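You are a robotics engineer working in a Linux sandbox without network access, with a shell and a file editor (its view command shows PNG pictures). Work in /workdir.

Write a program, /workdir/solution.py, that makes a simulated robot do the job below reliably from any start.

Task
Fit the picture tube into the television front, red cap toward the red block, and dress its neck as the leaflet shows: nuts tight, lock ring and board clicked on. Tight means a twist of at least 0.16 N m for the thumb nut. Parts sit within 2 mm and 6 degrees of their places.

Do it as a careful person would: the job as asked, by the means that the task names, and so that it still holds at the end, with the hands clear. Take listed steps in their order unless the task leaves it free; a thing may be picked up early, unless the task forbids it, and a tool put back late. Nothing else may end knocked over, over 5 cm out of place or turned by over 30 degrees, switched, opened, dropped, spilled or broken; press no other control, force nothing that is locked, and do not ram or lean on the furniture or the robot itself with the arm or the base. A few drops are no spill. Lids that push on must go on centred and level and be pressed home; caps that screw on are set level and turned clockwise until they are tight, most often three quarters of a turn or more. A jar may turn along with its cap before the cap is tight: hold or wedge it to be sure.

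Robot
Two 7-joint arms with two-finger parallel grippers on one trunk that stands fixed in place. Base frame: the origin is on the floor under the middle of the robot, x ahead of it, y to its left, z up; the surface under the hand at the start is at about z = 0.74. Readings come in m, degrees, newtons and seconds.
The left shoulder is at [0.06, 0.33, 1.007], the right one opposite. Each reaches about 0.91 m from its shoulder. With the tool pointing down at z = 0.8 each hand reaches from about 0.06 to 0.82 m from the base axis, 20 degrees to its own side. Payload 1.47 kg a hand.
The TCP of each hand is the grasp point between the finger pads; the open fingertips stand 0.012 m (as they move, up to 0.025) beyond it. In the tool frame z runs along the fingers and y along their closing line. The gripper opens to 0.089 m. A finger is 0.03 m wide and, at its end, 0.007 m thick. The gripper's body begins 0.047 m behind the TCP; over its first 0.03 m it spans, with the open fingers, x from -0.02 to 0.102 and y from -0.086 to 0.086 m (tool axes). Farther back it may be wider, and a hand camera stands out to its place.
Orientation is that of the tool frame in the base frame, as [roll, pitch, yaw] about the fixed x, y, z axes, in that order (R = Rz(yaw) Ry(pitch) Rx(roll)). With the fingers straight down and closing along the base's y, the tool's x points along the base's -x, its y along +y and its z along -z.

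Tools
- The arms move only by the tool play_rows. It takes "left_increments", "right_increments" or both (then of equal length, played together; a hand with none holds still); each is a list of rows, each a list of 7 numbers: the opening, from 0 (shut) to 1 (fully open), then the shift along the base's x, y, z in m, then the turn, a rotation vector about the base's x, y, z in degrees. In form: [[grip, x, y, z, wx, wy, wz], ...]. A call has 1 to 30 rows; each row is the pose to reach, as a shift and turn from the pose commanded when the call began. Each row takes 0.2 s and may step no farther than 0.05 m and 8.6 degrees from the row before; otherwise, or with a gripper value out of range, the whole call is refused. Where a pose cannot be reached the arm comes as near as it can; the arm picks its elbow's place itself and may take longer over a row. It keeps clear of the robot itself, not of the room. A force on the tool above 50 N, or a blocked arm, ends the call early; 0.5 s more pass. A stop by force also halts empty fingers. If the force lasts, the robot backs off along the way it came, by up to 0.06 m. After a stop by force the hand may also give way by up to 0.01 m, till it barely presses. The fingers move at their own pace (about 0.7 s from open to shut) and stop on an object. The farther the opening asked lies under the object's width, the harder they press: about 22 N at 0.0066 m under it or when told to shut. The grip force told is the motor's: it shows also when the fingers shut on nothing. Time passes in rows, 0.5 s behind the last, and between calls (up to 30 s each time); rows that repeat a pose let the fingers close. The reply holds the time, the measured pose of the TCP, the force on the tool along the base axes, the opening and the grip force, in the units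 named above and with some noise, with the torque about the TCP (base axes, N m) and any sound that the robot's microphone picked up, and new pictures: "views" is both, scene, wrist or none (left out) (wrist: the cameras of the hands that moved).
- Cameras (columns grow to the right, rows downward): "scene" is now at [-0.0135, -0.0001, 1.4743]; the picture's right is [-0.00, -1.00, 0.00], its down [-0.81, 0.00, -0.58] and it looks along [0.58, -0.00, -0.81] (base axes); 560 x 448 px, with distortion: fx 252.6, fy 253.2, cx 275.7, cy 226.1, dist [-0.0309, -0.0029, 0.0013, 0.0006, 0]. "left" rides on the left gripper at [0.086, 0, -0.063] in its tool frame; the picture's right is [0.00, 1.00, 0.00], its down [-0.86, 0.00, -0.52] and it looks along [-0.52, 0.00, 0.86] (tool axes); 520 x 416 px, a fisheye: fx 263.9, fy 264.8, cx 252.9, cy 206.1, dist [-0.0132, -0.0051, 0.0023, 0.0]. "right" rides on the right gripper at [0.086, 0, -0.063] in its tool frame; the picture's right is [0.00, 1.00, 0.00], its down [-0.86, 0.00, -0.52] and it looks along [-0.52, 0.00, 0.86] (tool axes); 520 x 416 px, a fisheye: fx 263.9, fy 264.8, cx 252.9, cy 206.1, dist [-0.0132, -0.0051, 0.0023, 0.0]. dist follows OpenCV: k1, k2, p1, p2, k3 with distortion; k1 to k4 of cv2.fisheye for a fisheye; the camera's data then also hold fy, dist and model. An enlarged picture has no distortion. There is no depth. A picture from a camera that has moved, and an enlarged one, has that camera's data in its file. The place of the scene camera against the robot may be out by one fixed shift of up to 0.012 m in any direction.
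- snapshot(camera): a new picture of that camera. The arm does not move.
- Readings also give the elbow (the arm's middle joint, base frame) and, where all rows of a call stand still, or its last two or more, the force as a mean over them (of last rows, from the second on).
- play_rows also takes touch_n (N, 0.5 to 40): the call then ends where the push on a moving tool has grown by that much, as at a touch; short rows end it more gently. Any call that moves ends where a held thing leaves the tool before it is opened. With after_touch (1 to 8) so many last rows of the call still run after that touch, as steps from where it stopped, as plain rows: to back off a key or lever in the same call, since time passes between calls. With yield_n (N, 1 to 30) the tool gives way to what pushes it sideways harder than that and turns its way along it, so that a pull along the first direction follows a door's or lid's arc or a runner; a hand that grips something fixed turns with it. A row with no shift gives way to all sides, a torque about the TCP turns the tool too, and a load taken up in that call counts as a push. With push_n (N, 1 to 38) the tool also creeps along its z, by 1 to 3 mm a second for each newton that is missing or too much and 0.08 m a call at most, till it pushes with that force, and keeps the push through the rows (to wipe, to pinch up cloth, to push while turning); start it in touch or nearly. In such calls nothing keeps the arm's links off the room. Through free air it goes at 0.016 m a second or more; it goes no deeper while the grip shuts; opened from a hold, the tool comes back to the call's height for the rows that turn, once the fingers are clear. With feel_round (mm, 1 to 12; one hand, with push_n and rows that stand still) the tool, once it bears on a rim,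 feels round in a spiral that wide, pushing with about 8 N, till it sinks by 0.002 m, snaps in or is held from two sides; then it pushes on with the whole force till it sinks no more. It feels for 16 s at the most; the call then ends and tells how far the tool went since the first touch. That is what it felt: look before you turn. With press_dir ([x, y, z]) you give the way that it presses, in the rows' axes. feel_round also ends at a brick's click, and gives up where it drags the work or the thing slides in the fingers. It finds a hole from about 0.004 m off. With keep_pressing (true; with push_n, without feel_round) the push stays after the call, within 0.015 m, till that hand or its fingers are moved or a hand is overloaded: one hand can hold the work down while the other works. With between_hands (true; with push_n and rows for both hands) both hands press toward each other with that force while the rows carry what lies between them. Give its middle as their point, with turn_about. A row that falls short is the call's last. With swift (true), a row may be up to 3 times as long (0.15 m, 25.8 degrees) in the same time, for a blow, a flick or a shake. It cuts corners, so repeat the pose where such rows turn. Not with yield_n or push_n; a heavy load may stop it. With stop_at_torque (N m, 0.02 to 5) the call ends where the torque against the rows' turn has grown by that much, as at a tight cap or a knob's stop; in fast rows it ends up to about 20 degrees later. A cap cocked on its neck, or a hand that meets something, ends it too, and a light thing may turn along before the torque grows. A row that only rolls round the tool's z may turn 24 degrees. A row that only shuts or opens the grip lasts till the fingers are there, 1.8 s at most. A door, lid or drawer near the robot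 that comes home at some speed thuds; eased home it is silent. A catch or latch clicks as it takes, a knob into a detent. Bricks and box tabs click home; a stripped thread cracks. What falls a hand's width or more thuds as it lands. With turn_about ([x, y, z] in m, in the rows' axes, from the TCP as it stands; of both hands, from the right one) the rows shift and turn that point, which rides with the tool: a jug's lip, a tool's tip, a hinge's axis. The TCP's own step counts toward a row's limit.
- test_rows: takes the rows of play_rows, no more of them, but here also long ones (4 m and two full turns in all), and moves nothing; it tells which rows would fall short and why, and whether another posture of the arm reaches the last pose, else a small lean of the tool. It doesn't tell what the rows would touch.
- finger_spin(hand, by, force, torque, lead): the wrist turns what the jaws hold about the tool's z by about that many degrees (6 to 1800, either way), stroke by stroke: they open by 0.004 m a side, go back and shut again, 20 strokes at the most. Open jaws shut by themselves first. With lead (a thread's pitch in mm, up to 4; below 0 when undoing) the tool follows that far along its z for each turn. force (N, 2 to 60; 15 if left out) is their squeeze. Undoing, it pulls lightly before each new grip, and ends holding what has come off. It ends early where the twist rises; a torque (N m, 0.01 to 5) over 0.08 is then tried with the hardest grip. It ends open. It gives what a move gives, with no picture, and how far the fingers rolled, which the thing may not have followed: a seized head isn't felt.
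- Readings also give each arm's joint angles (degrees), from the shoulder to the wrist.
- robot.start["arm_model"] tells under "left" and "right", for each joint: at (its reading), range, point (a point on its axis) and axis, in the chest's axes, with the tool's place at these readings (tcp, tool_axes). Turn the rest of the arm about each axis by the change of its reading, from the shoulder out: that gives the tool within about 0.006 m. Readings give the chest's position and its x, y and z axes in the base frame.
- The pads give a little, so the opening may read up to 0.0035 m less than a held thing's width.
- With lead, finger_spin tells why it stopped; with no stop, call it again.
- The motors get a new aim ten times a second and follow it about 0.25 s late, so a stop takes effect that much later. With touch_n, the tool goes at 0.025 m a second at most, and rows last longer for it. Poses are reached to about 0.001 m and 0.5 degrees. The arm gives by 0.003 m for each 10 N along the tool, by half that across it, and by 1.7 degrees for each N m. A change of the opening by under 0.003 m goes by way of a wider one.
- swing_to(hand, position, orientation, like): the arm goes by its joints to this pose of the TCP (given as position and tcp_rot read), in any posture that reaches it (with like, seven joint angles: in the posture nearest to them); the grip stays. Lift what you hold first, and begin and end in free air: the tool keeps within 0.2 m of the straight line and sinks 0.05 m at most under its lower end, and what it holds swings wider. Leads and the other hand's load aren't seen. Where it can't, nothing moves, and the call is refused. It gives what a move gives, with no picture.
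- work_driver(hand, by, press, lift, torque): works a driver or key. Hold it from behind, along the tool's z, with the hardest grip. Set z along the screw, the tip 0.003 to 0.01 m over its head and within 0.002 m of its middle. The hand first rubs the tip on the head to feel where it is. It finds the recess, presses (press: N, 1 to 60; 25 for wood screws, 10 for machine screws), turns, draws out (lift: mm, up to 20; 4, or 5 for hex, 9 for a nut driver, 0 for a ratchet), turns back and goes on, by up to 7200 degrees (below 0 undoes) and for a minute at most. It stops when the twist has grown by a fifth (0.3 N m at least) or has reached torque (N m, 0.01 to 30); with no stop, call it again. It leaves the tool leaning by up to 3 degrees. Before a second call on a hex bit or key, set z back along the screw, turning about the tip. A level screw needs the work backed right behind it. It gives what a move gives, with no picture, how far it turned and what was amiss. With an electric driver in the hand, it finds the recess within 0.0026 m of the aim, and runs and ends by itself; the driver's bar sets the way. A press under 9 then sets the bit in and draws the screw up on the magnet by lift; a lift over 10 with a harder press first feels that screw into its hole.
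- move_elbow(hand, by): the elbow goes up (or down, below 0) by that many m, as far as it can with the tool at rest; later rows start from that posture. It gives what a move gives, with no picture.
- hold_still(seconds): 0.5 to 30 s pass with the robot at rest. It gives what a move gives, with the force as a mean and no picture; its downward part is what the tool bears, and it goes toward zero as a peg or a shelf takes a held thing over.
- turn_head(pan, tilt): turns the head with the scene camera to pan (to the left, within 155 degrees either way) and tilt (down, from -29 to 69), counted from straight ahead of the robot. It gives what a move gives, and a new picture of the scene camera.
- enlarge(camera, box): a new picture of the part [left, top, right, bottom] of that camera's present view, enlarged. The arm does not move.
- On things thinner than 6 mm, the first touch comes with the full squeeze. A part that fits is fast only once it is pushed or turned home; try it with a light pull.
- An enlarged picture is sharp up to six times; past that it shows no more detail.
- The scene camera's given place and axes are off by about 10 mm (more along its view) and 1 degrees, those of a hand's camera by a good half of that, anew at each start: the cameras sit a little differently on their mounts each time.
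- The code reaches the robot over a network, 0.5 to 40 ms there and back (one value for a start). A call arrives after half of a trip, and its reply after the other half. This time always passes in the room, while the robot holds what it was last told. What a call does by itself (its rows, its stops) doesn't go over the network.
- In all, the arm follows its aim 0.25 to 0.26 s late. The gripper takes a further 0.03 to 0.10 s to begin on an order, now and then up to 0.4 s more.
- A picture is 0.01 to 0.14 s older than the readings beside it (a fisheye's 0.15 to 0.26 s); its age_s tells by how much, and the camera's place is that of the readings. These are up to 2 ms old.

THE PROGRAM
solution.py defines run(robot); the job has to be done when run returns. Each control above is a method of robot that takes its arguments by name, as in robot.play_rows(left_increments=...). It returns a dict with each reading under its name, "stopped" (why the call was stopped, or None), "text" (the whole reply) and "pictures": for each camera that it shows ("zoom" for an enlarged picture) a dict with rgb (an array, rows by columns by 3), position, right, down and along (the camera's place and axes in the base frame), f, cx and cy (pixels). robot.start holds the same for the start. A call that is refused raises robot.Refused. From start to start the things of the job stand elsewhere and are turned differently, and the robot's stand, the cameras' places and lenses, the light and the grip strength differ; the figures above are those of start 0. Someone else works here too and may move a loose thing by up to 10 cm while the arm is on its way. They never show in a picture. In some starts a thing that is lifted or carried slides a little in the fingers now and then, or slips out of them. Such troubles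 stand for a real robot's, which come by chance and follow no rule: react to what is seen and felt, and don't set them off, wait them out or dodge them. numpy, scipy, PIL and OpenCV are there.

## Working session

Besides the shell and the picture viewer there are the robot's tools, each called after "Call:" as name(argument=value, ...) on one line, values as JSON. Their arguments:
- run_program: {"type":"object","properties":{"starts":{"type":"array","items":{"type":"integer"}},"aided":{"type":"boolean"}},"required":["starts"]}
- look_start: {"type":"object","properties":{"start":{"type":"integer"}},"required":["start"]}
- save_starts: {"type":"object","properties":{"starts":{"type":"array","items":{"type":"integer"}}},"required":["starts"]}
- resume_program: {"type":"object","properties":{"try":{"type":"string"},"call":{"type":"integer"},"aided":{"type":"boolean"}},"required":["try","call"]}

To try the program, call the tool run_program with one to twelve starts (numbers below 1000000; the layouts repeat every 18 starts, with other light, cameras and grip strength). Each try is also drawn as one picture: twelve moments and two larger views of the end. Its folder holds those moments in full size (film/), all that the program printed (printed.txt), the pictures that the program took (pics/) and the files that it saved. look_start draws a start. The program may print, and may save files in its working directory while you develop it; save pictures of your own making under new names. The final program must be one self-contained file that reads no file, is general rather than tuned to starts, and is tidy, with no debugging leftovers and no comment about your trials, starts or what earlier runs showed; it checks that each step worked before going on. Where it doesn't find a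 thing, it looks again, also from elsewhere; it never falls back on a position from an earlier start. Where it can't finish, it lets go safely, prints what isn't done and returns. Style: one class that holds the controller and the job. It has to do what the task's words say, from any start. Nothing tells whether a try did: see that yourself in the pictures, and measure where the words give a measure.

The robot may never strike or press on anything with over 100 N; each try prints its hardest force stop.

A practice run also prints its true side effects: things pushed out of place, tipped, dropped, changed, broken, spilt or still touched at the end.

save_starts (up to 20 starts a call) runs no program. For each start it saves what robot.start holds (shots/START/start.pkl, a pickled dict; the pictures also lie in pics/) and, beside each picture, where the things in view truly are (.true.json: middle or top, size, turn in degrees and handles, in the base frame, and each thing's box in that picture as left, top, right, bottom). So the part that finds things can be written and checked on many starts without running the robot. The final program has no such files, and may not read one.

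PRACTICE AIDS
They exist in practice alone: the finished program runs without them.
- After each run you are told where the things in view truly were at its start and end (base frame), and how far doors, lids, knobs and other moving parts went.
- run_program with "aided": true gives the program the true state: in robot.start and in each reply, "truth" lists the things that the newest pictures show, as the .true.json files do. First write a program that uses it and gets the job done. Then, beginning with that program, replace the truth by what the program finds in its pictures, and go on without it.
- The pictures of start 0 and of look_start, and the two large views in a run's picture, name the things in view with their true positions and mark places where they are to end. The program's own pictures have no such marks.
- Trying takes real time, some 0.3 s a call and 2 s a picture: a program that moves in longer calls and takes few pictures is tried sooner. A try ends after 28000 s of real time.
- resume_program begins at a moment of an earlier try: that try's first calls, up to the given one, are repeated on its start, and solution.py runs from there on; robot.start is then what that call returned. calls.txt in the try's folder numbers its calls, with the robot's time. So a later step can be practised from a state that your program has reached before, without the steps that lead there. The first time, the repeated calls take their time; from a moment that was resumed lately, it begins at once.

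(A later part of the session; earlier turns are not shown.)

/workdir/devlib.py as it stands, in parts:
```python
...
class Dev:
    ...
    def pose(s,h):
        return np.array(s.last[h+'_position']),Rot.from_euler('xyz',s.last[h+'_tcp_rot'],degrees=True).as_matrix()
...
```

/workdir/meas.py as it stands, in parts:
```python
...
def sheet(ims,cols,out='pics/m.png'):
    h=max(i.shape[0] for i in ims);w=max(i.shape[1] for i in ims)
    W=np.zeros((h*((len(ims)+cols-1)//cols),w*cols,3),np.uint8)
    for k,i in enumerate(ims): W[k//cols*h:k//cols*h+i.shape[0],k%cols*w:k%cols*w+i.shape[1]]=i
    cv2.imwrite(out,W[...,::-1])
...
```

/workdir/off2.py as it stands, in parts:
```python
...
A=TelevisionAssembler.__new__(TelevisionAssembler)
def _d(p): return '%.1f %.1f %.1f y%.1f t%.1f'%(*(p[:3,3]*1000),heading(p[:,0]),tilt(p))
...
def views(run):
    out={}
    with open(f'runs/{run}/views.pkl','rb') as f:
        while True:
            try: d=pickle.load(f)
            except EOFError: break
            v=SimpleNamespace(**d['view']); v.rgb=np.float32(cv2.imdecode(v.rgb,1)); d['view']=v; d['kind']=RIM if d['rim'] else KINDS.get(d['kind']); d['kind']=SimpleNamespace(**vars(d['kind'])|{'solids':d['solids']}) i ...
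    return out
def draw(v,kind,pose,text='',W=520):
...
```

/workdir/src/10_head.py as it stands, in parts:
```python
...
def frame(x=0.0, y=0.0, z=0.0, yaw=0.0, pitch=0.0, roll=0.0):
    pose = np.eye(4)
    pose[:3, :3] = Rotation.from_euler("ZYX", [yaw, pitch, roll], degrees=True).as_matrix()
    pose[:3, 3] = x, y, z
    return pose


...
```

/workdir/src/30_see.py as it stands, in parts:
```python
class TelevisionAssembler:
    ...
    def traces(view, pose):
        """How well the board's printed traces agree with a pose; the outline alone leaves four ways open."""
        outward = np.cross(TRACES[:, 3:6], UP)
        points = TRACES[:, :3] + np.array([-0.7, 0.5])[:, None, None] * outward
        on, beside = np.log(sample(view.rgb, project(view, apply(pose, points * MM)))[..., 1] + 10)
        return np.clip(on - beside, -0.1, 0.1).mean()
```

View /workdir/runs/018_start22/film.png

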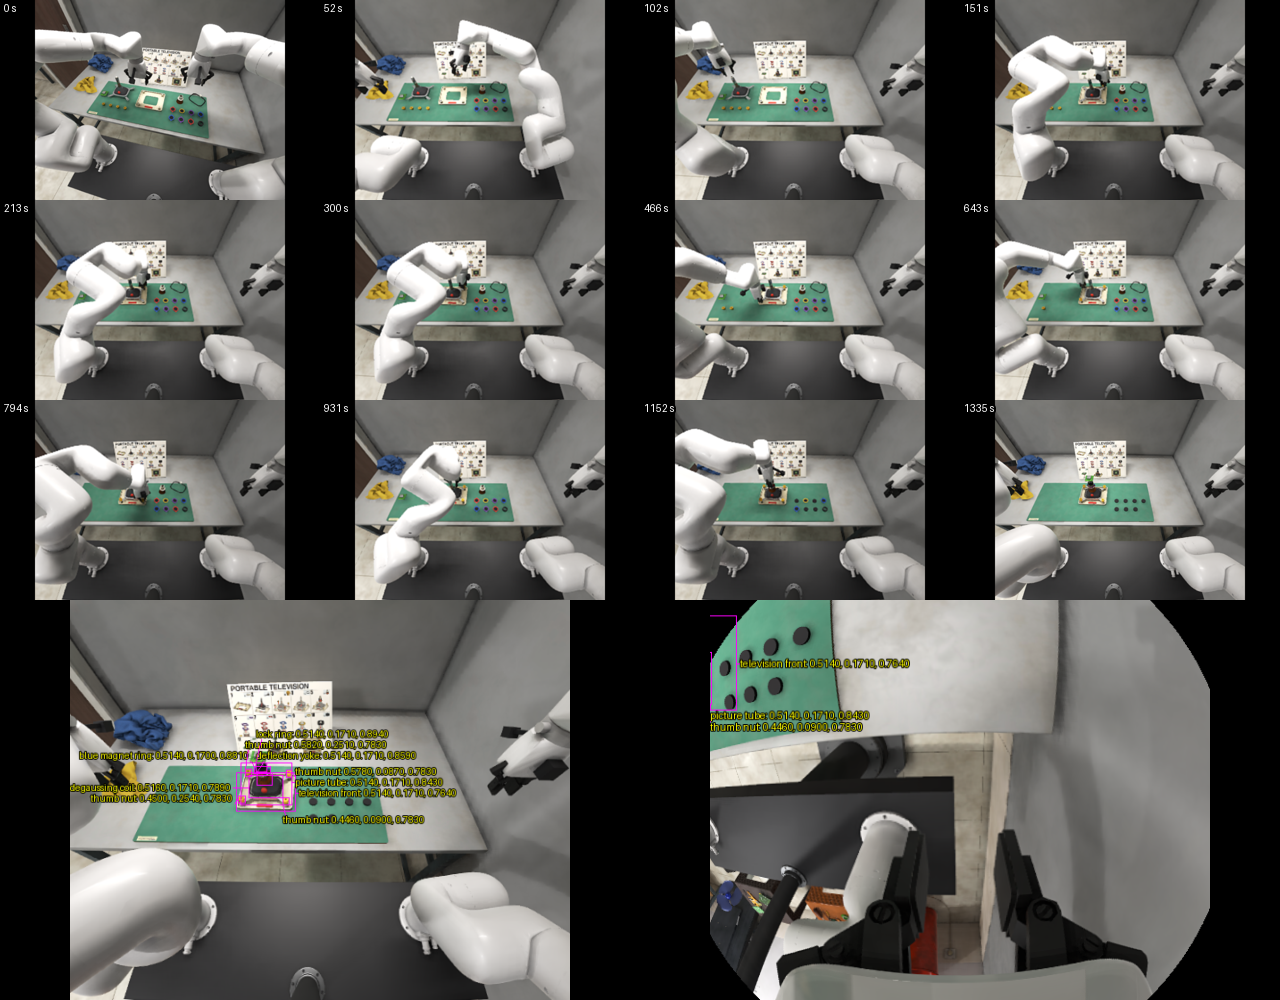

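```bash
cd /workdir && awk '$2>978 && $2<992' runs/018_start31/calls.txt; awk '$1>150 && $1<175' runs/018_start31/log.txt | cut -c1-170; awk '$1>144 && $1<172' runs/018_start31/moves.txt | cut -c1-170; cat > t6.py <<'EOF'
from off2 import *
from off2 import _d,_r
ims=[]
for run in ('018_start21','018_start22'):
  V=views(run)
  for i,d in V.items():
    if d.kind.name=='board':
        print(run,i,d.held,_d(d.pose),['%.3f'%A.traces(d.view,d.pose@frame(yaw=y)) for y in range(0,360,90)])
        ims.append(draw(d.view,d.kind,d.pose,f'{run[4:]} {i}',520))
sheet(ims[:6],3)
EOF
python t6.py
```

```text
472 980.6 s play_rows
473 983.5 s play_rows
474 986.2 s play_rows
475 987.1 s play_rows
476 991.3 s play_rows
 157.5   see#17 thumb nut sc 1.56 kept (0.84 1.54 0.00 y9.6 t0.0) 0.74 free (-1.45 -1.69 -1.67 y-1.8 t0.7) 0.96 FREE @ 500.9 64.7 789.8 y-108.4 t0.5
 157.5   load change (-0.30 -0.36 -1.67 y7.8 t0.6) w 21.0 F 28.3
 157.5   see#18 television front sc 0.00 kept (0.17 0.25 0.00 y0.0 t0.0) 0.67 free (0.00 0.00 0.00 y0.0 t0.0) 0.67 FREE @ 479.4 167.6 746.7 y-116.5 t0.0
 163.5   insert thumb nut left 1.87 clicked False
 166.4   see#19 thumb nut sc 1.58 kept (-0.01 0.00 0.00 y-0.1 t0.0) 0.98 free (-0.03 -0.03 -0.01 y-0.0 t0.1) 0.98  @ 501.9 64.9 792.0 y-116.9 t0.5
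 166.4   load change (-0.01 0.00 0.00 y-0.1 t0.0) w 21.0 F 27.9
 166.4   see#20 television front sc 0.00 kept (-0.09 -0.15 0.00 y0.0 t0.0) 0.72 free (0.00 0.00 0.00 y-0.0 t0.0) 0.72 FREE @ 479.3 167.8 746.7 y-116.4 t0.0
 172.3   insert thumb nut left 0.07 clicked False
 145.1 left n16 {'touch_n': 4.0} at 339.9 455.2 780.3 y74.9 t0.2 err [-0.1 -0.3  0.8] F [0.7, -0.2, -0.7] M [0.0, 0.01, 0.01] w 38.4 J7 66  
 146.6 left n3  at 340.3 455.3 779.4 y74.9 t0.2 err [ 0.3 -0.2 -0.1] F [-0.6, 0.1, -0.4] M [-0.01, 0.03, -0.02] w 21.0 J7 66  
 148.8 left n8  at 340.0 454.8 816.4 y74.9 t0.2 err [ 0.  -0.7 -0.1] F [-0.5, 0.2, -0.6] M [0.0, -0.02, 0.05] w 21.0 J7 71  
 157.5 left n37  at 501.2 64.4 823.6 y-56.2 t0.2 err [-0.6 -0.7 -0.3] F [-0.5, 0.1, -0.3] M [0.04, 0.01, -0.01] w 21.0 J7 -37  
 160.1 left n3  at 501.6 65.0 825.1 y-64.1 t0.6 err [-0.5  0.3 -0.4] F [-0.2, -0.4, -0.3] M [-0.01, 0.04, -0.03] w 21.0 J7 -45  
 161.8 left n6  at 501.3 65.0 818.4 y-64.1 t0.6 err [-0.8  0.3 -0.1] F [0.1, 0.4, 0.1] M [0.04, -0.01, -0.01] w 21.0 J7 -45  
 163.5 left n12 {'touch_n': 2.5} at 502.5 64.0 814.4 y-64.1 t0.6 err [ 0.4 -0.7  4.7] F [-0.1, -0.5, 0.0] M [0.0, 0.05, -0.01] w 21.0 J7 -45  stopped in row 6 (left hand)
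 164.5 left n2  at 502.1 64.8 816.0 y-64.6 t1.1 err [0.  0.1 0.5] F [0.0, 1.3, -0.3] M [0.01, 0.0, 0.03] w 21.0 J7 -46  
 166.4 left n7  at 502.1 65.1 825.8 y-64.6 t1.1 err [0.  0.4 0.3] F [-0.1, -0.5, -0.9] M [0.03, -0.01, 0.01] w 21.0 J7 -46  
 168.7 left n2  at 502.2 65.1 825.8 y-64.6 t1.1 err [0.2 0.2 0.3] F [0.0, 0.1, 0.2] M [-0.02, -0.01, -0.01] w 21.0 J7 -46  
 170.5 left n6  at 502.1 64.7 819.5 y-64.6 t1.1 err [ 0.1 -0.2  1. ] F [0.0, 0.4, -0.4] M [0.0, -0.01, 0.0] w 21.0 J7 -46  
018_start21 113 False 430.5 410.6 746.8 y-13.6 t0.0 ['-0.001', '-0.035', '0.066', '-0.016']
018_start21 114 False 429.5 410.4 746.8 y166.4 t0.0 ['0.067', '-0.013', '0.005', '-0.019']
018_start21 115 True 463.9 15.9 947.3 y-93.1 t0.2 ['0.035', '-0.043', '-0.012', '-0.001']
018_start21 117 False 463.6 14.8 926.8 y-92.8 t1.3 ['0.066', '-0.020', '-0.006', '-0.010']
018_start22 82 False 493.2 573.2 746.9 y0.1 t0.0 ['-0.023', '0.007', '-0.007', '0.070']
018_start22 83 True 513.0 170.1 946.8 y-91.4 t0.1 ['0.041', '-0.017', '0.001', '0.001']
018_start22 85 False 514.1 170.4 926.6 y-91.3 t0.3 ['0.065', '-0.025', '-0.002', '-0.006']
```

View /workdir/pics/m.png

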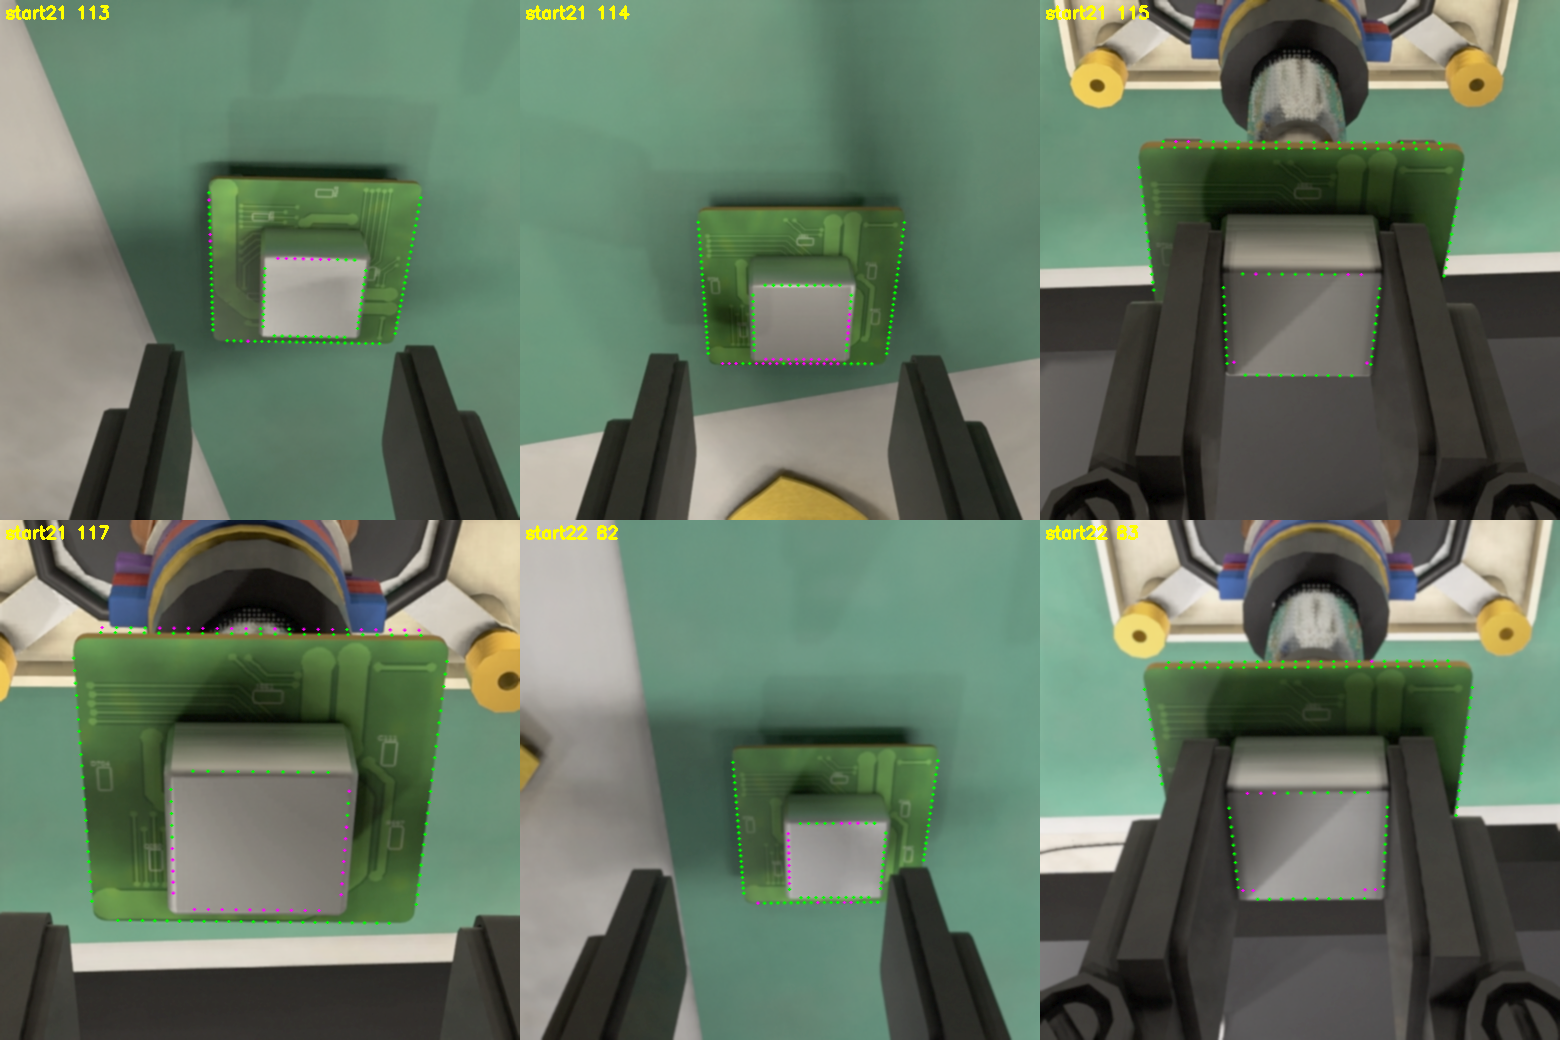

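```bash
cd /workdir; ls; wc -l src/*; cat build.sh; cat src/10_head.py src/20_parts.py
```

```text
__pycache__
build.sh
cal1.py
cal2.py
cal3.py
corr3_left.npy
corr3_right.npy
devlib.py
e.py
m015.py
meas.py
meas2.py
meas3.py
montage.py
off.py
off2.py
pick.py
pics
runs
shots
solution.py
src
start0
t1.py
t2.py
t3.py
t4.py
t5.py
t6.py
tune.py
tune2.py
tune3.py
view.py
vis.py
x1.py
  169 src/10_head.py
  100 src/20_parts.py
  264 src/30_see.py
  175 src/40_move.py
  335 src/50_job.py
   44 src/90_dev.py
 1087 total
#!/bin/sh
cd /workdir && cat src/10_head.py src/20_parts.py src/30_see.py src/40_move.py src/50_job.py src/90_dev.py $1 > solution.py && python -m py_compile solution.py
"""Assembles the television: tube, thumb nuts, coil, yoke, rings, lock ring and board.

Poses are 4x4 matrices in the base frame, in metres. Shapes are given in millimetres, in a frame at the
foot of each part: x along the long side of the television, -y toward the red block, z up.
"""
from functools import cache
from itertools import pairwise, product
from types import SimpleNamespace

import cv2
import numpy as np
from scipy.spatial.transform import Rotation

MM = 0.001
UP = np.array([0.0, 0.0, 1.0])
FLIP = np.diag([1.0, -1.0, -1.0, 1.0])
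CORNERS = ((1, 1), (-1, -1), (-1, 1), (1, -1))
inv = np.linalg.inv
norm = np.linalg.norm


def frame(x=0.0, y=0.0, z=0.0, yaw=0.0, pitch=0.0, roll=0.0):
    pose = np.eye(4)
    pose[:3, :3] = Rotation.from_euler("ZYX", [yaw, pitch, roll], degrees=True).as_matrix()
    pose[:3, 3] = x, y, z
    return pose


def shifted(pose, x=0.0, y=0.0, z=0.0):
    pose = pose.copy()
    pose[:3, 3] += x, y, z
    return pose


def apply(pose, points):
    return (np.reshape(points, (-1, 3)) @ pose[:3, :3].T + pose[:3, 3]).reshape(np.shape(points))


def wrap(angle):
    return (angle + 180.0) % 360.0 - 180.0


def heading(vector):
    return np.degrees(np.arctan2(vector[1], vector[0]))


def tilt(pose):
    return np.degrees(np.arccos(min(1.0, abs(pose[2, 2]))))


def turn_vector(pose):
    return Rotation.from_matrix(pose[:3, :3]).as_rotvec(degrees=True)


def gap(pose, other):
    """How far two poses are apart, in mm and in degrees."""
    return norm(pose[:3, 3] - other[:3, 3]) / MM, norm(turn_vector(pose @ inv(other)))


def between(start, goal, step=40.0, turn=8.0, spin=None):
    """Poses from start to goal, at most step (mm) and turn (degrees) apart, easing in and out.

    spin is the turn about the vertical, where it is not to go the shortest way.
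    """
    if spin is None:
        spin = wrap(heading(goal[:, 0]) - heading(start[:, 0]))
    slant = turn_vector(inv(frame(yaw=spin) @ start) @ goal)
    count = int(np.ceil(max(gap(start, goal)[0] / step, (abs(spin) + norm(slant)) / turn, 0.01)))
    shares = np.cumsum([0.5] + [1.0] * (count - 1) + [0.5]) / count
    poses = []
    for share in shares:
        pose = frame(yaw=spin * share) @ start
        pose[:3, :3] = pose[:3, :3] @ Rotation.from_rotvec(slant * share, degrees=True).as_matrix()
        pose[:3, 3] = start[:3, 3] + share * (goal[:3, 3] - start[:3, 3])
        poses.append(pose)
    return poses


def camera_pose(picture):
    pose = frame(*picture["position"])
    pose[:3, :3] = Rotation.from_matrix(np.transpose([picture[axis] for axis in ("right", "down", "along")])).as_matrix()
    return pose


def unit(vectors):
    return vectors / np.maximum(norm(vectors, axis=-1, keepdims=True), 1e-12)


def line(start, end, top, bottom=None, radius=0.0, step=4.0):
    """Samples of a straight edge that has the material on its left.

    A row holds a point, the tangent, the depth of the wall under the point, and the radius of a round rod.
    """
    start, end = np.array(start, float), np.array(end, float)
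    count = max(1, round(norm(end - start) / step))
    rows = np.zeros((count, 8))
    rows[:, :2] = start + (end - start) * ((np.arange(count) + 0.5) / count)[:, None]
    rows[:, 2:] = top, *unit(end - start), 0.0, 0.0 if bottom is None else top - bottom, radius
    return rows


def arc(radius, top, bottom=None, centre=(0, 0), span=(0, 360), step=3.0):
    """Samples of a round edge; a span that runs backward makes it the edge of a hole."""
    count = max(6, round(radius * np.radians(abs(span[1] - span[0])) / step))
    angles = np.radians(span[0] + (span[1] - span[0]) * (np.arange(count) + 0.5) / count)
    way = np.sign(span[1] - span[0])
    rows = np.zeros((count, 8))
    rows[:, :2] = centre + radius * np.c_[np.cos(angles), np.sin(angles)]
    rows[:, 3:5] = way * np.c_[-np.sin(angles), np.cos(angles)]
    rows[:, 2], rows[:, 6] = top, 0.0 if bottom is None else top - bottom
    return rows


def hole(radius, top, bottom=None, centre=(0, 0), step=3.0):
    return arc(radius, top, bottom, centre, (360, 0), step)


def sides(half_x, half_y, corner, top, bottom=None, inward=False, step=4.0):
    """The four straight sides of a rectangle, without its corners."""
    x, y = half_x - corner, half_y - corner
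    ends = [((-x, -half_y), (x, -half_y)), ((half_x, -y), (half_x, y)),
            ((x, half_y), (-x, half_y)), ((-half_x, y), (-half_x, -y))]
    return np.vstack([line(*(pair[::-1] if inward else pair), top, bottom, step=step) for pair in ends])


def shank(radius, bottom, top):
    """The two outlines of an upright cylinder."""
    return np.array([[0, 0, z, 0, 0, 1, 0, side * radius] for z in np.arange(bottom, top, 3.0) for side in (1, -1)])


def mirrored(rows):
    """A quarter of a shape, repeated in all four quadrants."""
    return np.vstack([rows * [x, y, 1, y, x, 1, 1, 1] for x, y in CORNERS])


def path(corners, top, bottom=None, radius=0.0, step=4.0):
    return np.vstack([line(a, b, top, bottom, radius, step) for a, b in zip(corners, corners[1:])])


def spots(top, *places):
    return np.array([[x, y, top, 1, 0, 0, 0, 0] for x, y in places], float)


def project(view, points):
    local = apply(inv(view.pose), points)
    return view.centre + view.focal * local[..., :2] / np.maximum(local[..., 2:], MM)


def sample(image, pixels):
    pixels = pixels.astype(np.float32)
    return cv2.remap(image, pixels[..., 0], pixels[..., 1], cv2.INTER_LINEAR, borderMode=cv2.BORDER_REPLICATE)


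def nudged(pose, change):
    """The pose after a shift (mm) and a turn (degrees) about its own origin, both along the base axes."""
    pose = shifted(pose, *change[:3] * MM)
    pose[:3, :3] = Rotation.from_rotvec(change[3:6], degrees=True).as_matrix() @ pose[:3, :3]
    return pose


def solve(errors, axes, rounds=5):
    """Robust least squares: the change that makes the errors small, made up of axes of the size to be expected."""
    amount = np.zeros(len(axes))
    for _ in range(rounds):
        error = errors(amount @ axes)
        slopes = np.array([errors(amount @ axes + 1e-3 * axis) - error for axis in axes]) / 1e-3
        weighted = slopes / (1 + error ** 2)
        amount -= np.linalg.solve(weighted @ slopes.T + np.eye(len(axes)), weighted @ error + amount)
    return amount @ axes


def part(name, edges, paint, symmetry, solids=(), **handling):
    """A kind of part.

    edges, paint (coloured patches) and solids (radius and top of what hides edges) tell how it looks;
    symmetry is the turn that maps its outline on itself, 0 if it is round. Of the handling, width is where
    the fingers hold it, hold the place of the fingertips, yaws and leans the ways the hand may stand, fits
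    the turn between equally good seats, entry the height over the front from which it is lowered, press
    the force that seats it, and rest the height at which it waits over the mat.
    """
    edges = np.vstack(edges)
    radius = norm(edges[:, :2], axis=1).max()
    usual = dict(yaws=range(0, 360, 30), leans=(0, -8, 8), fits=symmetry or 30, entry=NECK_TOP, press=4.0,
                 rest=0.0, drop=0.0, snaps=False, play=0.0, bright=False, reaches=(max(1.5, radius / 35), 1.5, 1.0, 0.6, 0.4))
    return SimpleNamespace(name=name, edges=edges, paint=paint, symmetry=symmetry, solids=solids, radius=radius,
                           height=max([edges[:, 2].max()] + [top for _, top in solids]), **usual | handling)


def magnet(colour):
    tab = np.vstack([line((27.3, 0), (27.3, 3.2), 3, 0, step=1.6), line((27, 3.5), (21, 3.5), 3, 0, step=1.6)])
    return part(f"{colour} ring",
                [mirrored(tab), mirrored(arc(20.45, 3, 0, span=(13, 90), step=2)), hole(14.6, 3, 0, step=2)],
                [(colour, arc(17.5, 3)), (colour, spots(3, (24, 0), (-24, 0)))], 180,
                width=40.9, hold=(0, 0, -3), yaws=(0, 180), rest=8.0, drop=5.0)


def on_neck(kind, height):
    """A kind of part as it looks at that height on the neck, which hides some of it."""
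    if kind.entry < NECK_TOP or kind is BOARD:
        return kind
    neck = [(11, NECK_TOP - 10 - height)] + [(14, 145 - height)] * (kind.rest > 0)
    return SimpleNamespace(**vars(kind) | {"solids": [*kind.solids, *neck]})


NECK_TOP = 189.0
STUDS = [(82.0 * x, 66.0 * y) for x, y in CORNERS]
RIM_EDGES = [sides(105, 87.5, 16, 14.2, 0), sides(101, 83.5, 12, 14.2, 3.2, inward=True)]
WINDOW = sides(56, 43, 14, 3.1, 0, inward=True)
BLOCK = ("red", line((-26, -73), (26, -73), 14))
WIRE = [(10, -47.9), (19, -47.9), (42.1, -46), (58.2, -33.2), (60.5, -14), (60.5, 0)]
DODECAGON = [(11.5 * np.cos(a), 11.5 * np.sin(a)) for a in np.radians(np.arange(15, 376, 30))]
TRACES = np.vstack([line(a, b, 14, step=1.5) for a, b in [
    ((5, -19.8), (-20, -19.8)), ((8.5, -25.3), (17.5, -16)), ((17.7, -15), (17.7, -2)), ((20.3, -14), (20.3, 1)),
    ((6, 20), (6, 14)), ((9.9, 14), (9.9, 20)), ((11, 20), (11, 14)), ((15, 14), (15, 20)), ((-16.6, 8), (-16.6, 0))]])

RIM = part("television front", RIM_EDGES, [BLOCK, ("pale", sides(103, 85.5, 16, 14))], 360,
           solids=[(13, NECK_TOP), (30, 70), (52, 36)], bright=True)
FRONT = part("television front",
             [*RIM_EDGES, WINDOW] + [arc(7.9, 24.2, centre=stud) for stud in STUDS],
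             [BLOCK, ("pale", sides(80, 55, 10, 3, step=10))], 360)
SILHOUETTE = part("television front", [RIM_EDGES[0], WINDOW], [], 360,
                  reaches=(16, 12, 8, 5, 3))
TUBE = part("picture tube",
            [mirrored(np.vstack([hole(4.05, 22.8, 20.6, STUDS[0], 2), arc(9.4, 22.8, 20.6, STUDS[0], (-60, 140), 2),
                                 line((66.3, 43), (78.3, 52.7), 22.8, 20.6), line((72.3, 68.5), (56.3, 55.6), 22.8, 20.6),
                                 line((64, 0), (64, 16), 30.3), line((24, 51.55), (0, 51.55), 30.3),
                                 line((54.9, 16), (54.9, 0), 30.3), line((0, 42.4), (24, 42.4), 30.3)])),
             shank(11.15, 100, 172)],
            [("red", spots(52, (0, -37), (4, -37), (-4, -37))), ("dark", sides(46, 34, 16, 36, step=8))], 360,
            solids=[(6, 185), (11, 178), (22, 90), (36, 60)],
            width=22.4, hold=(0, 0, 133), leans=(0,), entry=15.0, press=8.0)
NUT = part("thumb nut", [path(DODECAGON, 20, 9, step=1.2), hole(3.4, 20, step=1)], [("yellow", arc(7.3, 20))], 30,
           width=22.4, hold=(0, 0, 8), leans=(0,), entry=35.0, press=2.5)
COIL = part("coil",
            [mirrored(path(way, 3.5, radius=-3.12)) for way in (WIRE, WIRE[::-1])]
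            + [sides(8.9, 5.9, 1.5, 17.3, step=2) + [0, 50.4, 0, 0, 0, 0, 0, 0]],
            [("dark", mirrored(path(WIRE, 3.5))), ("pale", spots(17.3, (0, 50), (5, 50), (-5, 50)))], 360,
            width=18.2, hold=(0, 58, 8.5), yaws=(90, 270), leans=(0, 7, 9, -8), entry=NECK_TOP + 1, play=20.0)
YOKE = part("yoke", [arc(14.15, 67.1, step=2), hole(11.6, 68, step=2), arc(22.45, 40, 37, step=2),
                     shank(14.25, 44, 66), arc(28.2, 0.3)],
            [("copper", arc(26, 7)), ("pale", arc(18.5, 40))], 0, solids=[(13.8, 67), (22, 37)],
            width=28.5, hold=(0, 0, 48), leans=(0, -8, -14), press=7.0)
MAGNETS = [magnet(colour) for colour in ("purple", "red", "blue")]
SPACER = part("spacer", [arc(19.48, 3, 0, step=2), hole(14.6, 3, 0, step=2)], [("yellow", arc(17, 3))], 0,
              width=38.9, hold=(0, 0, -3), rest=8.0, drop=5.0)
LOCK = part("lock ring", [arc(18.75, 12.9, 0, step=2), hole(11.6, 12.9, 6, step=2)], [("dark", arc(15.2, 13))], 0,
            width=38.0, hold=(0, 0, 3.5), press=12.0, snaps=True)
BOARD = part("board", [sides(26, 26, 3, 14, 12.4, step=2), sides(12, 12, 2, 27, step=2)],
             [("green", sides(21, 21, 0, 14)), ("pale", sides(8, 8, 0, 27))], 90, solids=[(14, 26)],
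             width=26.1, hold=(0, 0, 17), yaws=range(0, 360, 90), fits=360, press=16.0, snaps=True)

# The leaflet: each part with the place of its foot in the front's frame.
STEPS = ([(TUBE, (0, 0, 4))] + [(NUT, (*stud, 32)) for stud in STUDS] + [(COIL, (0, 0, 34)), (YOKE, (0, 0, 78))]
         + [(MAGNETS[layer // 2], (0, 0, 118 + 3 * layer)) for layer in range(6)]
         + [(SPACER, (0, 0, 136)), (LOCK, (0, 0, 140)), (BOARD, (0, 0, 181))])
NUT_DOWN = 27.0
HOVER = 10.0

HANDS = {"left": 1, "right": -1}
FULL_OPENING = 89.0
TABLE = 0.74
WORKSPACE = ((0.18, 0.9), (-0.66, 0.72))
HUES = {"mat": (-0.55, -0.22), "red": (1.3, -0.05), "blue": (-0.6, 0.75), "purple": (0.55, 0.85),
        "yellow": (0.22, -1.3), "green": (-0.45, -0.95), "grey": (0.03, -0.05), "copper": (0.85, -1.0)}
# Twist, lean and roll of the hand in degrees, and how far it stands aside in mm.
CALIBRATION_VIEWS = ((0, -22, 0, 0), (-100, 0, 0, 45), (0, 0, 20, 0), (100, 0, 0, -45), (20, 0, -20, 0))
# The ways a pose may change in a fit: each row is a shift (mm) and a turn (degrees) of the size to be expected.
FREE = np.diag([20, 20, 10, 10, 10, 20.0])
LEVEL = FREE[[0, 1, 5]]
```

```bash
cd /workdir; cat src/30_see.py
```

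```text
class TelevisionAssembler:
    """Controls both arms and carries out the leaflet."""

    def __init__(self, robot):
        self.robot = robot
        self.state = robot.start
        self.lens = dict(robot.start["pictures"])
        self.aim = {hand: self.tool(hand) for hand in HANDS}
        self.opening = dict.fromkeys(HANDS, FULL_OPENING)
        self.mount = {hand: inv(self.tool(hand)) @ camera_pose(self.lens[hand]) for hand in HANDS}
        self.stated_mount = dict(self.mount)
        self.shoulder = {hand: np.add(self.state["chest position"], [0.06, 0.33 * side, 0])
                         for hand, side in HANDS.items()}
        self.todo = list(STEPS)
        self.front = frame(z=TABLE)
        self.neck = np.zeros(3)
        self.mat = None
        self.scene_shift = np.zeros(3)
        self.loose, self.fitted = [], []
        self.load = None
        self.clicked = False

    # ---- Measuring parts in pictures

    def enlarge(self, camera, pose, points):
        """A sharp, undistorted picture of the points, by a camera that stands at pose."""
        lens = self.lens[camera]
        local = apply(inv(pose), points)
        off_axis = norm(local[:, :2], axis=1)
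        angle = np.arctan2(off_axis, local[:, 2])
        distance = angle if lens.get("model") == "fisheye" else np.tan(np.minimum(angle, 1.3))
        pixels = [lens["cx"], lens["cy"]] + lens["f"] * unit(local[:, :2]) * distance[:, None]
        size = np.array(np.shape(lens["rgb"])[1::-1])
        low, high = np.clip(pixels.min(0) - 4, 0, size), np.clip(pixels.max(0) + 4, 0, size)
        half = np.maximum((high - low) / 2, 44)
        middle = np.clip((low + high) / 2, half, size - half)
        box = [int(edge) for edge in (*(middle - half), *(middle + half))]
        return self.robot.enlarge(camera=camera, box=box)["pictures"]["zoom"]

    def photograph(self, hand, points, margin):
        """The hand camera's view of the points, with a margin (mm) round them."""
        tool = self.tool(hand)
        points = np.vstack([points + np.array([x, y, 0]) * margin * MM for x, y in CORNERS])
        picture = self.enlarge(hand, tool @ self.mount[hand], points)
        tool[:3, :3] = (camera_pose(picture) @ inv(self.stated_mount[hand]))[:3, :3]
        return SimpleNamespace(rgb=cv2.GaussianBlur(np.float32(picture["rgb"]), (0, 0), 0.8), focal=picture["f"],
                               centre=np.array([picture["cx"], picture["cy"]]), pose=tool @ self.mount[hand],
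                               tool=tool, opening=self.width(hand))

    def overview(self):
        """The whole workspace, put together from enlargements of the scene camera as if it looked straight down."""
        self.state = self.robot.turn_head(pan=0, tilt=55)
        stated = camera_pose(self.state["pictures"]["scene"])
        (near, far), (right, left) = WORKSPACE
        view = SimpleNamespace(pose=frame(*stated[:3, 3] + self.scene_shift, -90) @ FLIP, focal=760.0,
                               centre=np.zeros(2), tool=None)
        view.centre = -project(view, [far, left, TABLE])
        width, height = np.int32(project(view, [near, right, TABLE]))
        canvas = np.zeros((height, width, 3), np.uint8)
        to_ray = view.pose[:3, :3] @ inv([[view.focal, 0, view.centre[0]], [0, view.focal, view.centre[1]], [0, 0, 1]])
        for xs in pairwise(np.linspace(near, far, 3)):
            for ys in pairwise(np.linspace(right, left, 4)):
                tile = self.enlarge("scene", stated, np.array([[x, y, TABLE] for x in xs for y in ys]))
                to_pixel = [[tile["f"], 0, tile["cx"]], [0, tile["f"], tile["cy"]], [0, 0, 1]] @ camera_pose(tile)[:3, :3].T
                cv2.warpPerspective(np.array(tile["rgb"], np.uint8), to_pixel @ to_ray, (width, height), canvas,
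                                    cv2.INTER_LINEAR | cv2.WARP_INVERSE_MAP, cv2.BORDER_TRANSPARENT)
        view.rgb = np.float32(canvas)
        return view

    @staticmethod
    def hand_boxes(opening):
        """The hand as boxes in the tool frame (mm), two corners each; the fingers come first."""
        half = opening / 2
        finger = [[(-15, half, -30), (15, half + 8, 24)], [(-9, half, -30), (9, half + 15, 12)],
                  [(-16, half, -47), (16, half + 24, -14)], [(-10, 0, -100), (10, half + 42, -47)]]
        body = [[(-24, -42, -125), (24, 42, -47)], [(-56, -16, -125), (0, 16, -80)],
                [(0, -22, -125), (112, 22, -60)], [(-48, -48, -300), (48, 48, -135)]]
        return np.sort(np.vstack([finger, np.array(finger) * [1, -1, 1], body]), axis=1)

    def visible(self, view, points):
        """Which points lie in the picture and not behind a finger."""
        pixels = project(view, points)
        seen = ((pixels > 4) & (pixels < np.array(view.rgb.shape[1::-1]) - 5)).all(-1)
        if view.tool is not None:
            eye = apply(inv(view.tool), view.pose[:3, 3]) / MM
            sight = apply(inv(view.tool), points) / MM - eye + 1e-9
            for low, high in self.hand_boxes(view.opening - 0.6)[:9]:
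                ends = np.stack([(low - eye) / sight, (high - eye) / sight])
                enters, leaves = ends.min(0).max(-1), ends.max(0).min(-1)
                seen &= (enters > leaves) | (enters > 1) | (leaves < 0)
        return seen

    def contour(self, view, kind, pose, reach):
        """The points (m, in the part's frame) where a part shows a clear edge, their tangents, and which are on top."""
        eye = apply(inv(pose), view.pose[:3, 3]) / MM
        points, tangents, drop, rod = np.split(kind.edges, [3, 6, 7], axis=1)
        points = points + rod * unit(np.cross(tangents, eye - points))
        facing = (np.cross(tangents, UP) * unit(eye - points)).sum(1)
        wall = facing * drop[:, 0] * view.focal / norm(eye - points, axis=1)
        wide = wall > (0.7 if kind is SILHOUETTE else 1.5 * reach + 1)
        top = (wide & (kind is not SILHOUETTE)) | (wall < 0.7)
        points = np.vstack([points[top], (points - drop * UP)[wide]])
        tangents = np.vstack([tangents[top], tangents[wide]])
        seen = self.visible(view, apply(pose, points * MM))
        sight = eye - points
        for radius, height in kind.solids:
            way = sight[:, :2] * ((height - points[:, 2]) / sight[:, 2])[:, None]
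            along = np.clip(-(points[:, :2] * way).sum(1) / ((way ** 2).sum(1) + 1e-9), 0, 1)
            seen &= (norm(points[:, :2] + along[:, None] * way, axis=1) > radius) | (points[:, 2] > height - 0.5)
        return points[seen] * MM, tangents[seen], np.arange(len(points))[seen] < top.sum()

    def match(self, view, kind, pose, reach):
        """Pairs the contour with the edges that the picture shows within reach (pixels) of it."""
        points, tangents, on_top = self.contour(view, kind, pose, reach)
        if len(points) < 10:
            return None
        pixels = project(view, apply(pose, points))
        along = unit(project(view, apply(pose, points + 1e-4 * tangents)) - pixels)
        normals = along[:, ::-1] * [1, -1]
        steps = np.arange(-reach - 1, reach + 1.01, 0.5)
        across = pixels[:, None] + steps[:, None] * normals[:, None]
        profile = np.mean([sample(view.rgb, across + side * along[:, None]) for side in (-2, 0, 2)], axis=0)
        slope = norm(profile[:, 2:] - profile[:, :-2], axis=2)
        peaks = (slope[:, 1:-1] > slope[:, :-2]) & (slope[:, 1:-1] >= slope[:, 2:])
        if kind.bright:
            peaks[on_top] &= (profile[on_top, 3:-1] - profile[on_top, 1:-3]).sum(2) > 0
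        ranked = peaks * slope[:, 1:-1] * np.exp(-0.5 * (steps[2:-2] / reach) ** 2)
        best, rows = ranked.argmax(1), np.arange(len(points))
        before, peak, after = (slope[rows, best + k] for k in range(3))
        offset = steps[best + 2] + np.clip((before - after) / np.minimum(before - 2 * peak + after, -1e-6), -1, 1) / 4
        contrast = ranked.max(1) / (profile.mean((1, 2)) + 25)
        return SimpleNamespace(points=points, pixels=pixels + offset[:, None] * normals, normals=normals,
                               offset=offset, weight=np.clip((contrast - 0.03) / 0.1, 0, 1))

    @staticmethod
    def misfit(view, pose, pairs):
        return pairs.weight * ((project(view, apply(pose, pairs.points)) - pairs.pixels) * pairs.normals).sum(1)

    def fit(self, view, kind, pose, freedom):
        """Draws a pose onto the edges in the picture. Returns it, and the share of the contour that agrees."""
        freedom = freedom * [1, 1, 1, 1, 1, kind.symmetry > 0]
        pixel = norm(pose[:3, 3] - view.pose[:3, 3]) / view.focal / MM
        for reach in np.clip(np.array(kind.reaches) / pixel, 2, 10 if kind.paint else 40):
            pairs = self.match(view, kind, pose, reach)
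            if pairs is None:
                return pose, 0.0
            pose = nudged(pose, solve(lambda change: self.misfit(view, nudged(pose, change), pairs) * 3 / reach, freedom))
        agreeing = np.abs(self.misfit(view, pose, pairs)) < pairs.weight * max(1.0, 0.25 / pixel)
        return pose, np.mean(agreeing & (pairs.weight > 0.2))

    def refine(self, view, kind, pose, freedom, tries):
        """The best of many fits, each begun a little off the best so far: parallel edges mislead a single one."""
        best = self.fit(view, kind, pose, freedom)
        size = np.repeat([2.0, min(5.0, 120 / kind.radius)], 3) * [1, 1, 1, 1, 1, kind.symmetry > 0]
        for index, jolt in enumerate(np.random.default_rng(0).normal(size=(tries, len(freedom)))):
            if best[1] > 0.92:
                break
            start = nudged(best[0] if index % 3 else pose, jolt @ unit(freedom) * size)
            best = max(best, self.fit(view, kind, start, freedom), key=lambda fit: fit[1])
        return self.fit(view, kind, best[0], freedom)

    @staticmethod
    def colours(rgb, middle_grey):
        """Where a picture has each of the colours that parts are told by."""
        tone = np.log(rgb + 10)
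        red, blue = tone[..., 0] - tone[..., 1], tone[..., 2] - tone[..., 1]
        nearest = np.argmin([(red - hue[0]) ** 2 + (blue - hue[1]) ** 2 for hue in HUES.values()], axis=0)
        masks = {name: nearest == index for index, name in enumerate(HUES)}
        bright = rgb.max(-1) / middle_grey
        return masks | {"dark": (bright < 0.7) & (masks["grey"] | masks["mat"]), "pale": (bright > 0.6) & masks["grey"]}

    def scan(self, view, kind, pose, reach, turn, cell):
        """Scores every place within reach (mm) and turn (degrees) of a pose, by edge directions and colours.

        Returns the best score for each cell of a grid about the pose, and the turn that gave it.
        """
        cells, border = np.int32(np.broadcast_to(reach, 2) / cell), int((kind.radius + 8) / cell) + 3
        steps = [np.arange(-count - border, count + border + 1) * cell for count in cells]
        grid = np.stack(np.meshgrid(*steps, 0.0, indexing="ij"), axis=-1)[:, :, 0]
        blur = 0.4 * cell * MM * view.focal / norm(pose[:3, 3] - view.pose[:3, 3])
        image = cv2.GaussianBlur(view.rgb, (0, 0), max(blur, 0.3))
        middle_grey = np.median(view.rgb[::4, ::4].max(-1)) + 1

        @cache
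        def layer(height):
            points = apply(pose, (grid + height * UP) * MM)
            return sample(image, project(view, points)), self.visible(view, points)

        def soften(values, height):
            return cv2.GaussianBlur(np.float32(values * layer(height)[1]), (0, 0), 0.6)

        terms = []
        edges = kind.edges[kind.edges[:, 5] == 0]
        edges = edges[::max(1, len(edges) // 70)]
        edges[:, :3] += edges[:, 7:] * np.cross(edges[:, 3:6], UP)
        for height in np.unique(edges[:, 2]):
            dx, dy = np.gradient(np.log(layer(height)[0] + 20), axis=(0, 1))
            total = (dx ** 2 + dy ** 2).sum(-1) + 0.012
            maps = [soften(each.sum(-1) / total, height) for each in (dy ** 2 - dx ** 2, -2 * dx * dy)]
            terms.append((edges[edges[:, 2] == height], maps, 1 / len(edges)))
        for index, (name, rows) in enumerate(kind.paint):
            maps = [soften(self.colours(layer(rows[0, 2])[0], middle_grey)[name], rows[0, 2])]
            terms.append((rows, maps, 1 / len(rows) / len(kind.paint)))
            if index == 0:
                around = arc(kind.radius + 8, 0, step=kind.radius / 2)
                terms.append((around, maps, -0.6 / len(around)))

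        size = 2 * cells + 1
        best, turns = np.full(size, -1.0, np.float32), np.zeros(size)
        turn = min(turn, kind.symmetry / 2)
        for angle in np.linspace(-turn, turn, 1 + 2 * round(np.radians(turn) * kind.radius / cell / 1.5)):
            score, spin = np.zeros_like(best), frame(yaw=angle)
            for rows, maps, weight in terms:
                corners = np.rint(apply(spin, rows[:, :3])[:, :2] / cell).astype(int) + border
                doubled = 2 * (np.arctan2(rows[:, 4], rows[:, 3]) + np.radians(angle))
                gains = np.c_[np.cos(doubled), np.sin(doubled)] if len(maps) == 2 else np.ones((len(rows), 1))
                for (i, j), gain in zip(corners, np.float32(weight * gains)):
                    for values, factor in zip(maps, gain):
                        score += factor * values[i:i + size[0], j:j + size[1]]
            turns[score > best] = angle
            best = np.maximum(best, score)
        return best, turns

    def detect(self, view, kind, pose, reach, turn=180, cell=None, count=1):
        """The likeliest places of a kind of part near a pose, best first, each with its score (up to 2)."""
        cell = cell or max(kind.radius / 24, np.max(reach) / 350)
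        scores, turns = self.scan(view, kind, pose, reach, turn, cell)
        found = []
        for _ in range(count):
            i, j = np.unravel_index(scores.argmax(), scores.shape)
            x, y = (np.array([i, j]) - np.array(scores.shape) // 2) * cell * MM
            found.append((pose @ frame(x, y, 0, turns[i, j]), float(scores[i, j])))
            cv2.circle(scores, (int(j), int(i)), int(1.5 * kind.radius / cell), -1, -1)
        return found

    def measure(self, view, kind, guess, reach, turn=180, least_score=0.7):
        """The pose of a part near a guess, or None. Height and slant stay as guessed unless the picture differs."""
        pose, score = self.detect(view, kind, guess, reach, turn)[0]
        if kind.radius > 40:
            pose, _ = self.detect(view, kind, pose, kind.radius / 12, 5, kind.radius / 80)[0]
        kept, kept_share = self.refine(view, kind, pose, LEVEL, 12)
        free, free_share = self.refine(view, kind, kept, FREE, 90 if kind is COIL else 20)
        differs = abs((inv(kept) @ free)[2, 3]) > 0.8 * MM or tilt(inv(kept) @ free) > 45 / kind.radius
        pose, share = (free, free_share) if differs and free_share > kept_share + 0.03 else (kept, kept_share)
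        self.note(view, kind, guess, score, kept, kept_share, free, free_share, pose)
        return pose if score > least_score and share > 0.5 else None

    def look(self, hand, kind, guess, reach, turn=180, least_score=0.7):
        """Takes a picture with the hand's camera and measures a part in it."""
        view = self.photograph(hand, apply(guess, kind.edges[:, :3] * MM), reach)
        pose = self.measure(view, kind, guess, reach, turn, least_score)
        if kind is BOARD and pose is not None and turn > 45:
            return max((pose @ frame(yaw=yaw) for yaw in range(0, 360, 90)), key=lambda pose: self.traces(view, pose))
        return pose

    @staticmethod
    def traces(view, pose):
        """How well the board's printed traces agree with a pose; the outline alone leaves four ways open."""
        outward = np.cross(TRACES[:, 3:6], UP)
        points = TRACES[:, :3] + np.array([-0.7, 0.5])[:, None, None] * outward
        on, beside = np.log(sample(view.rgb, project(view, apply(pose, points * MM)))[..., 1] + 10)
        return np.clip(on - beside, -0.1, 0.1).mean()
```

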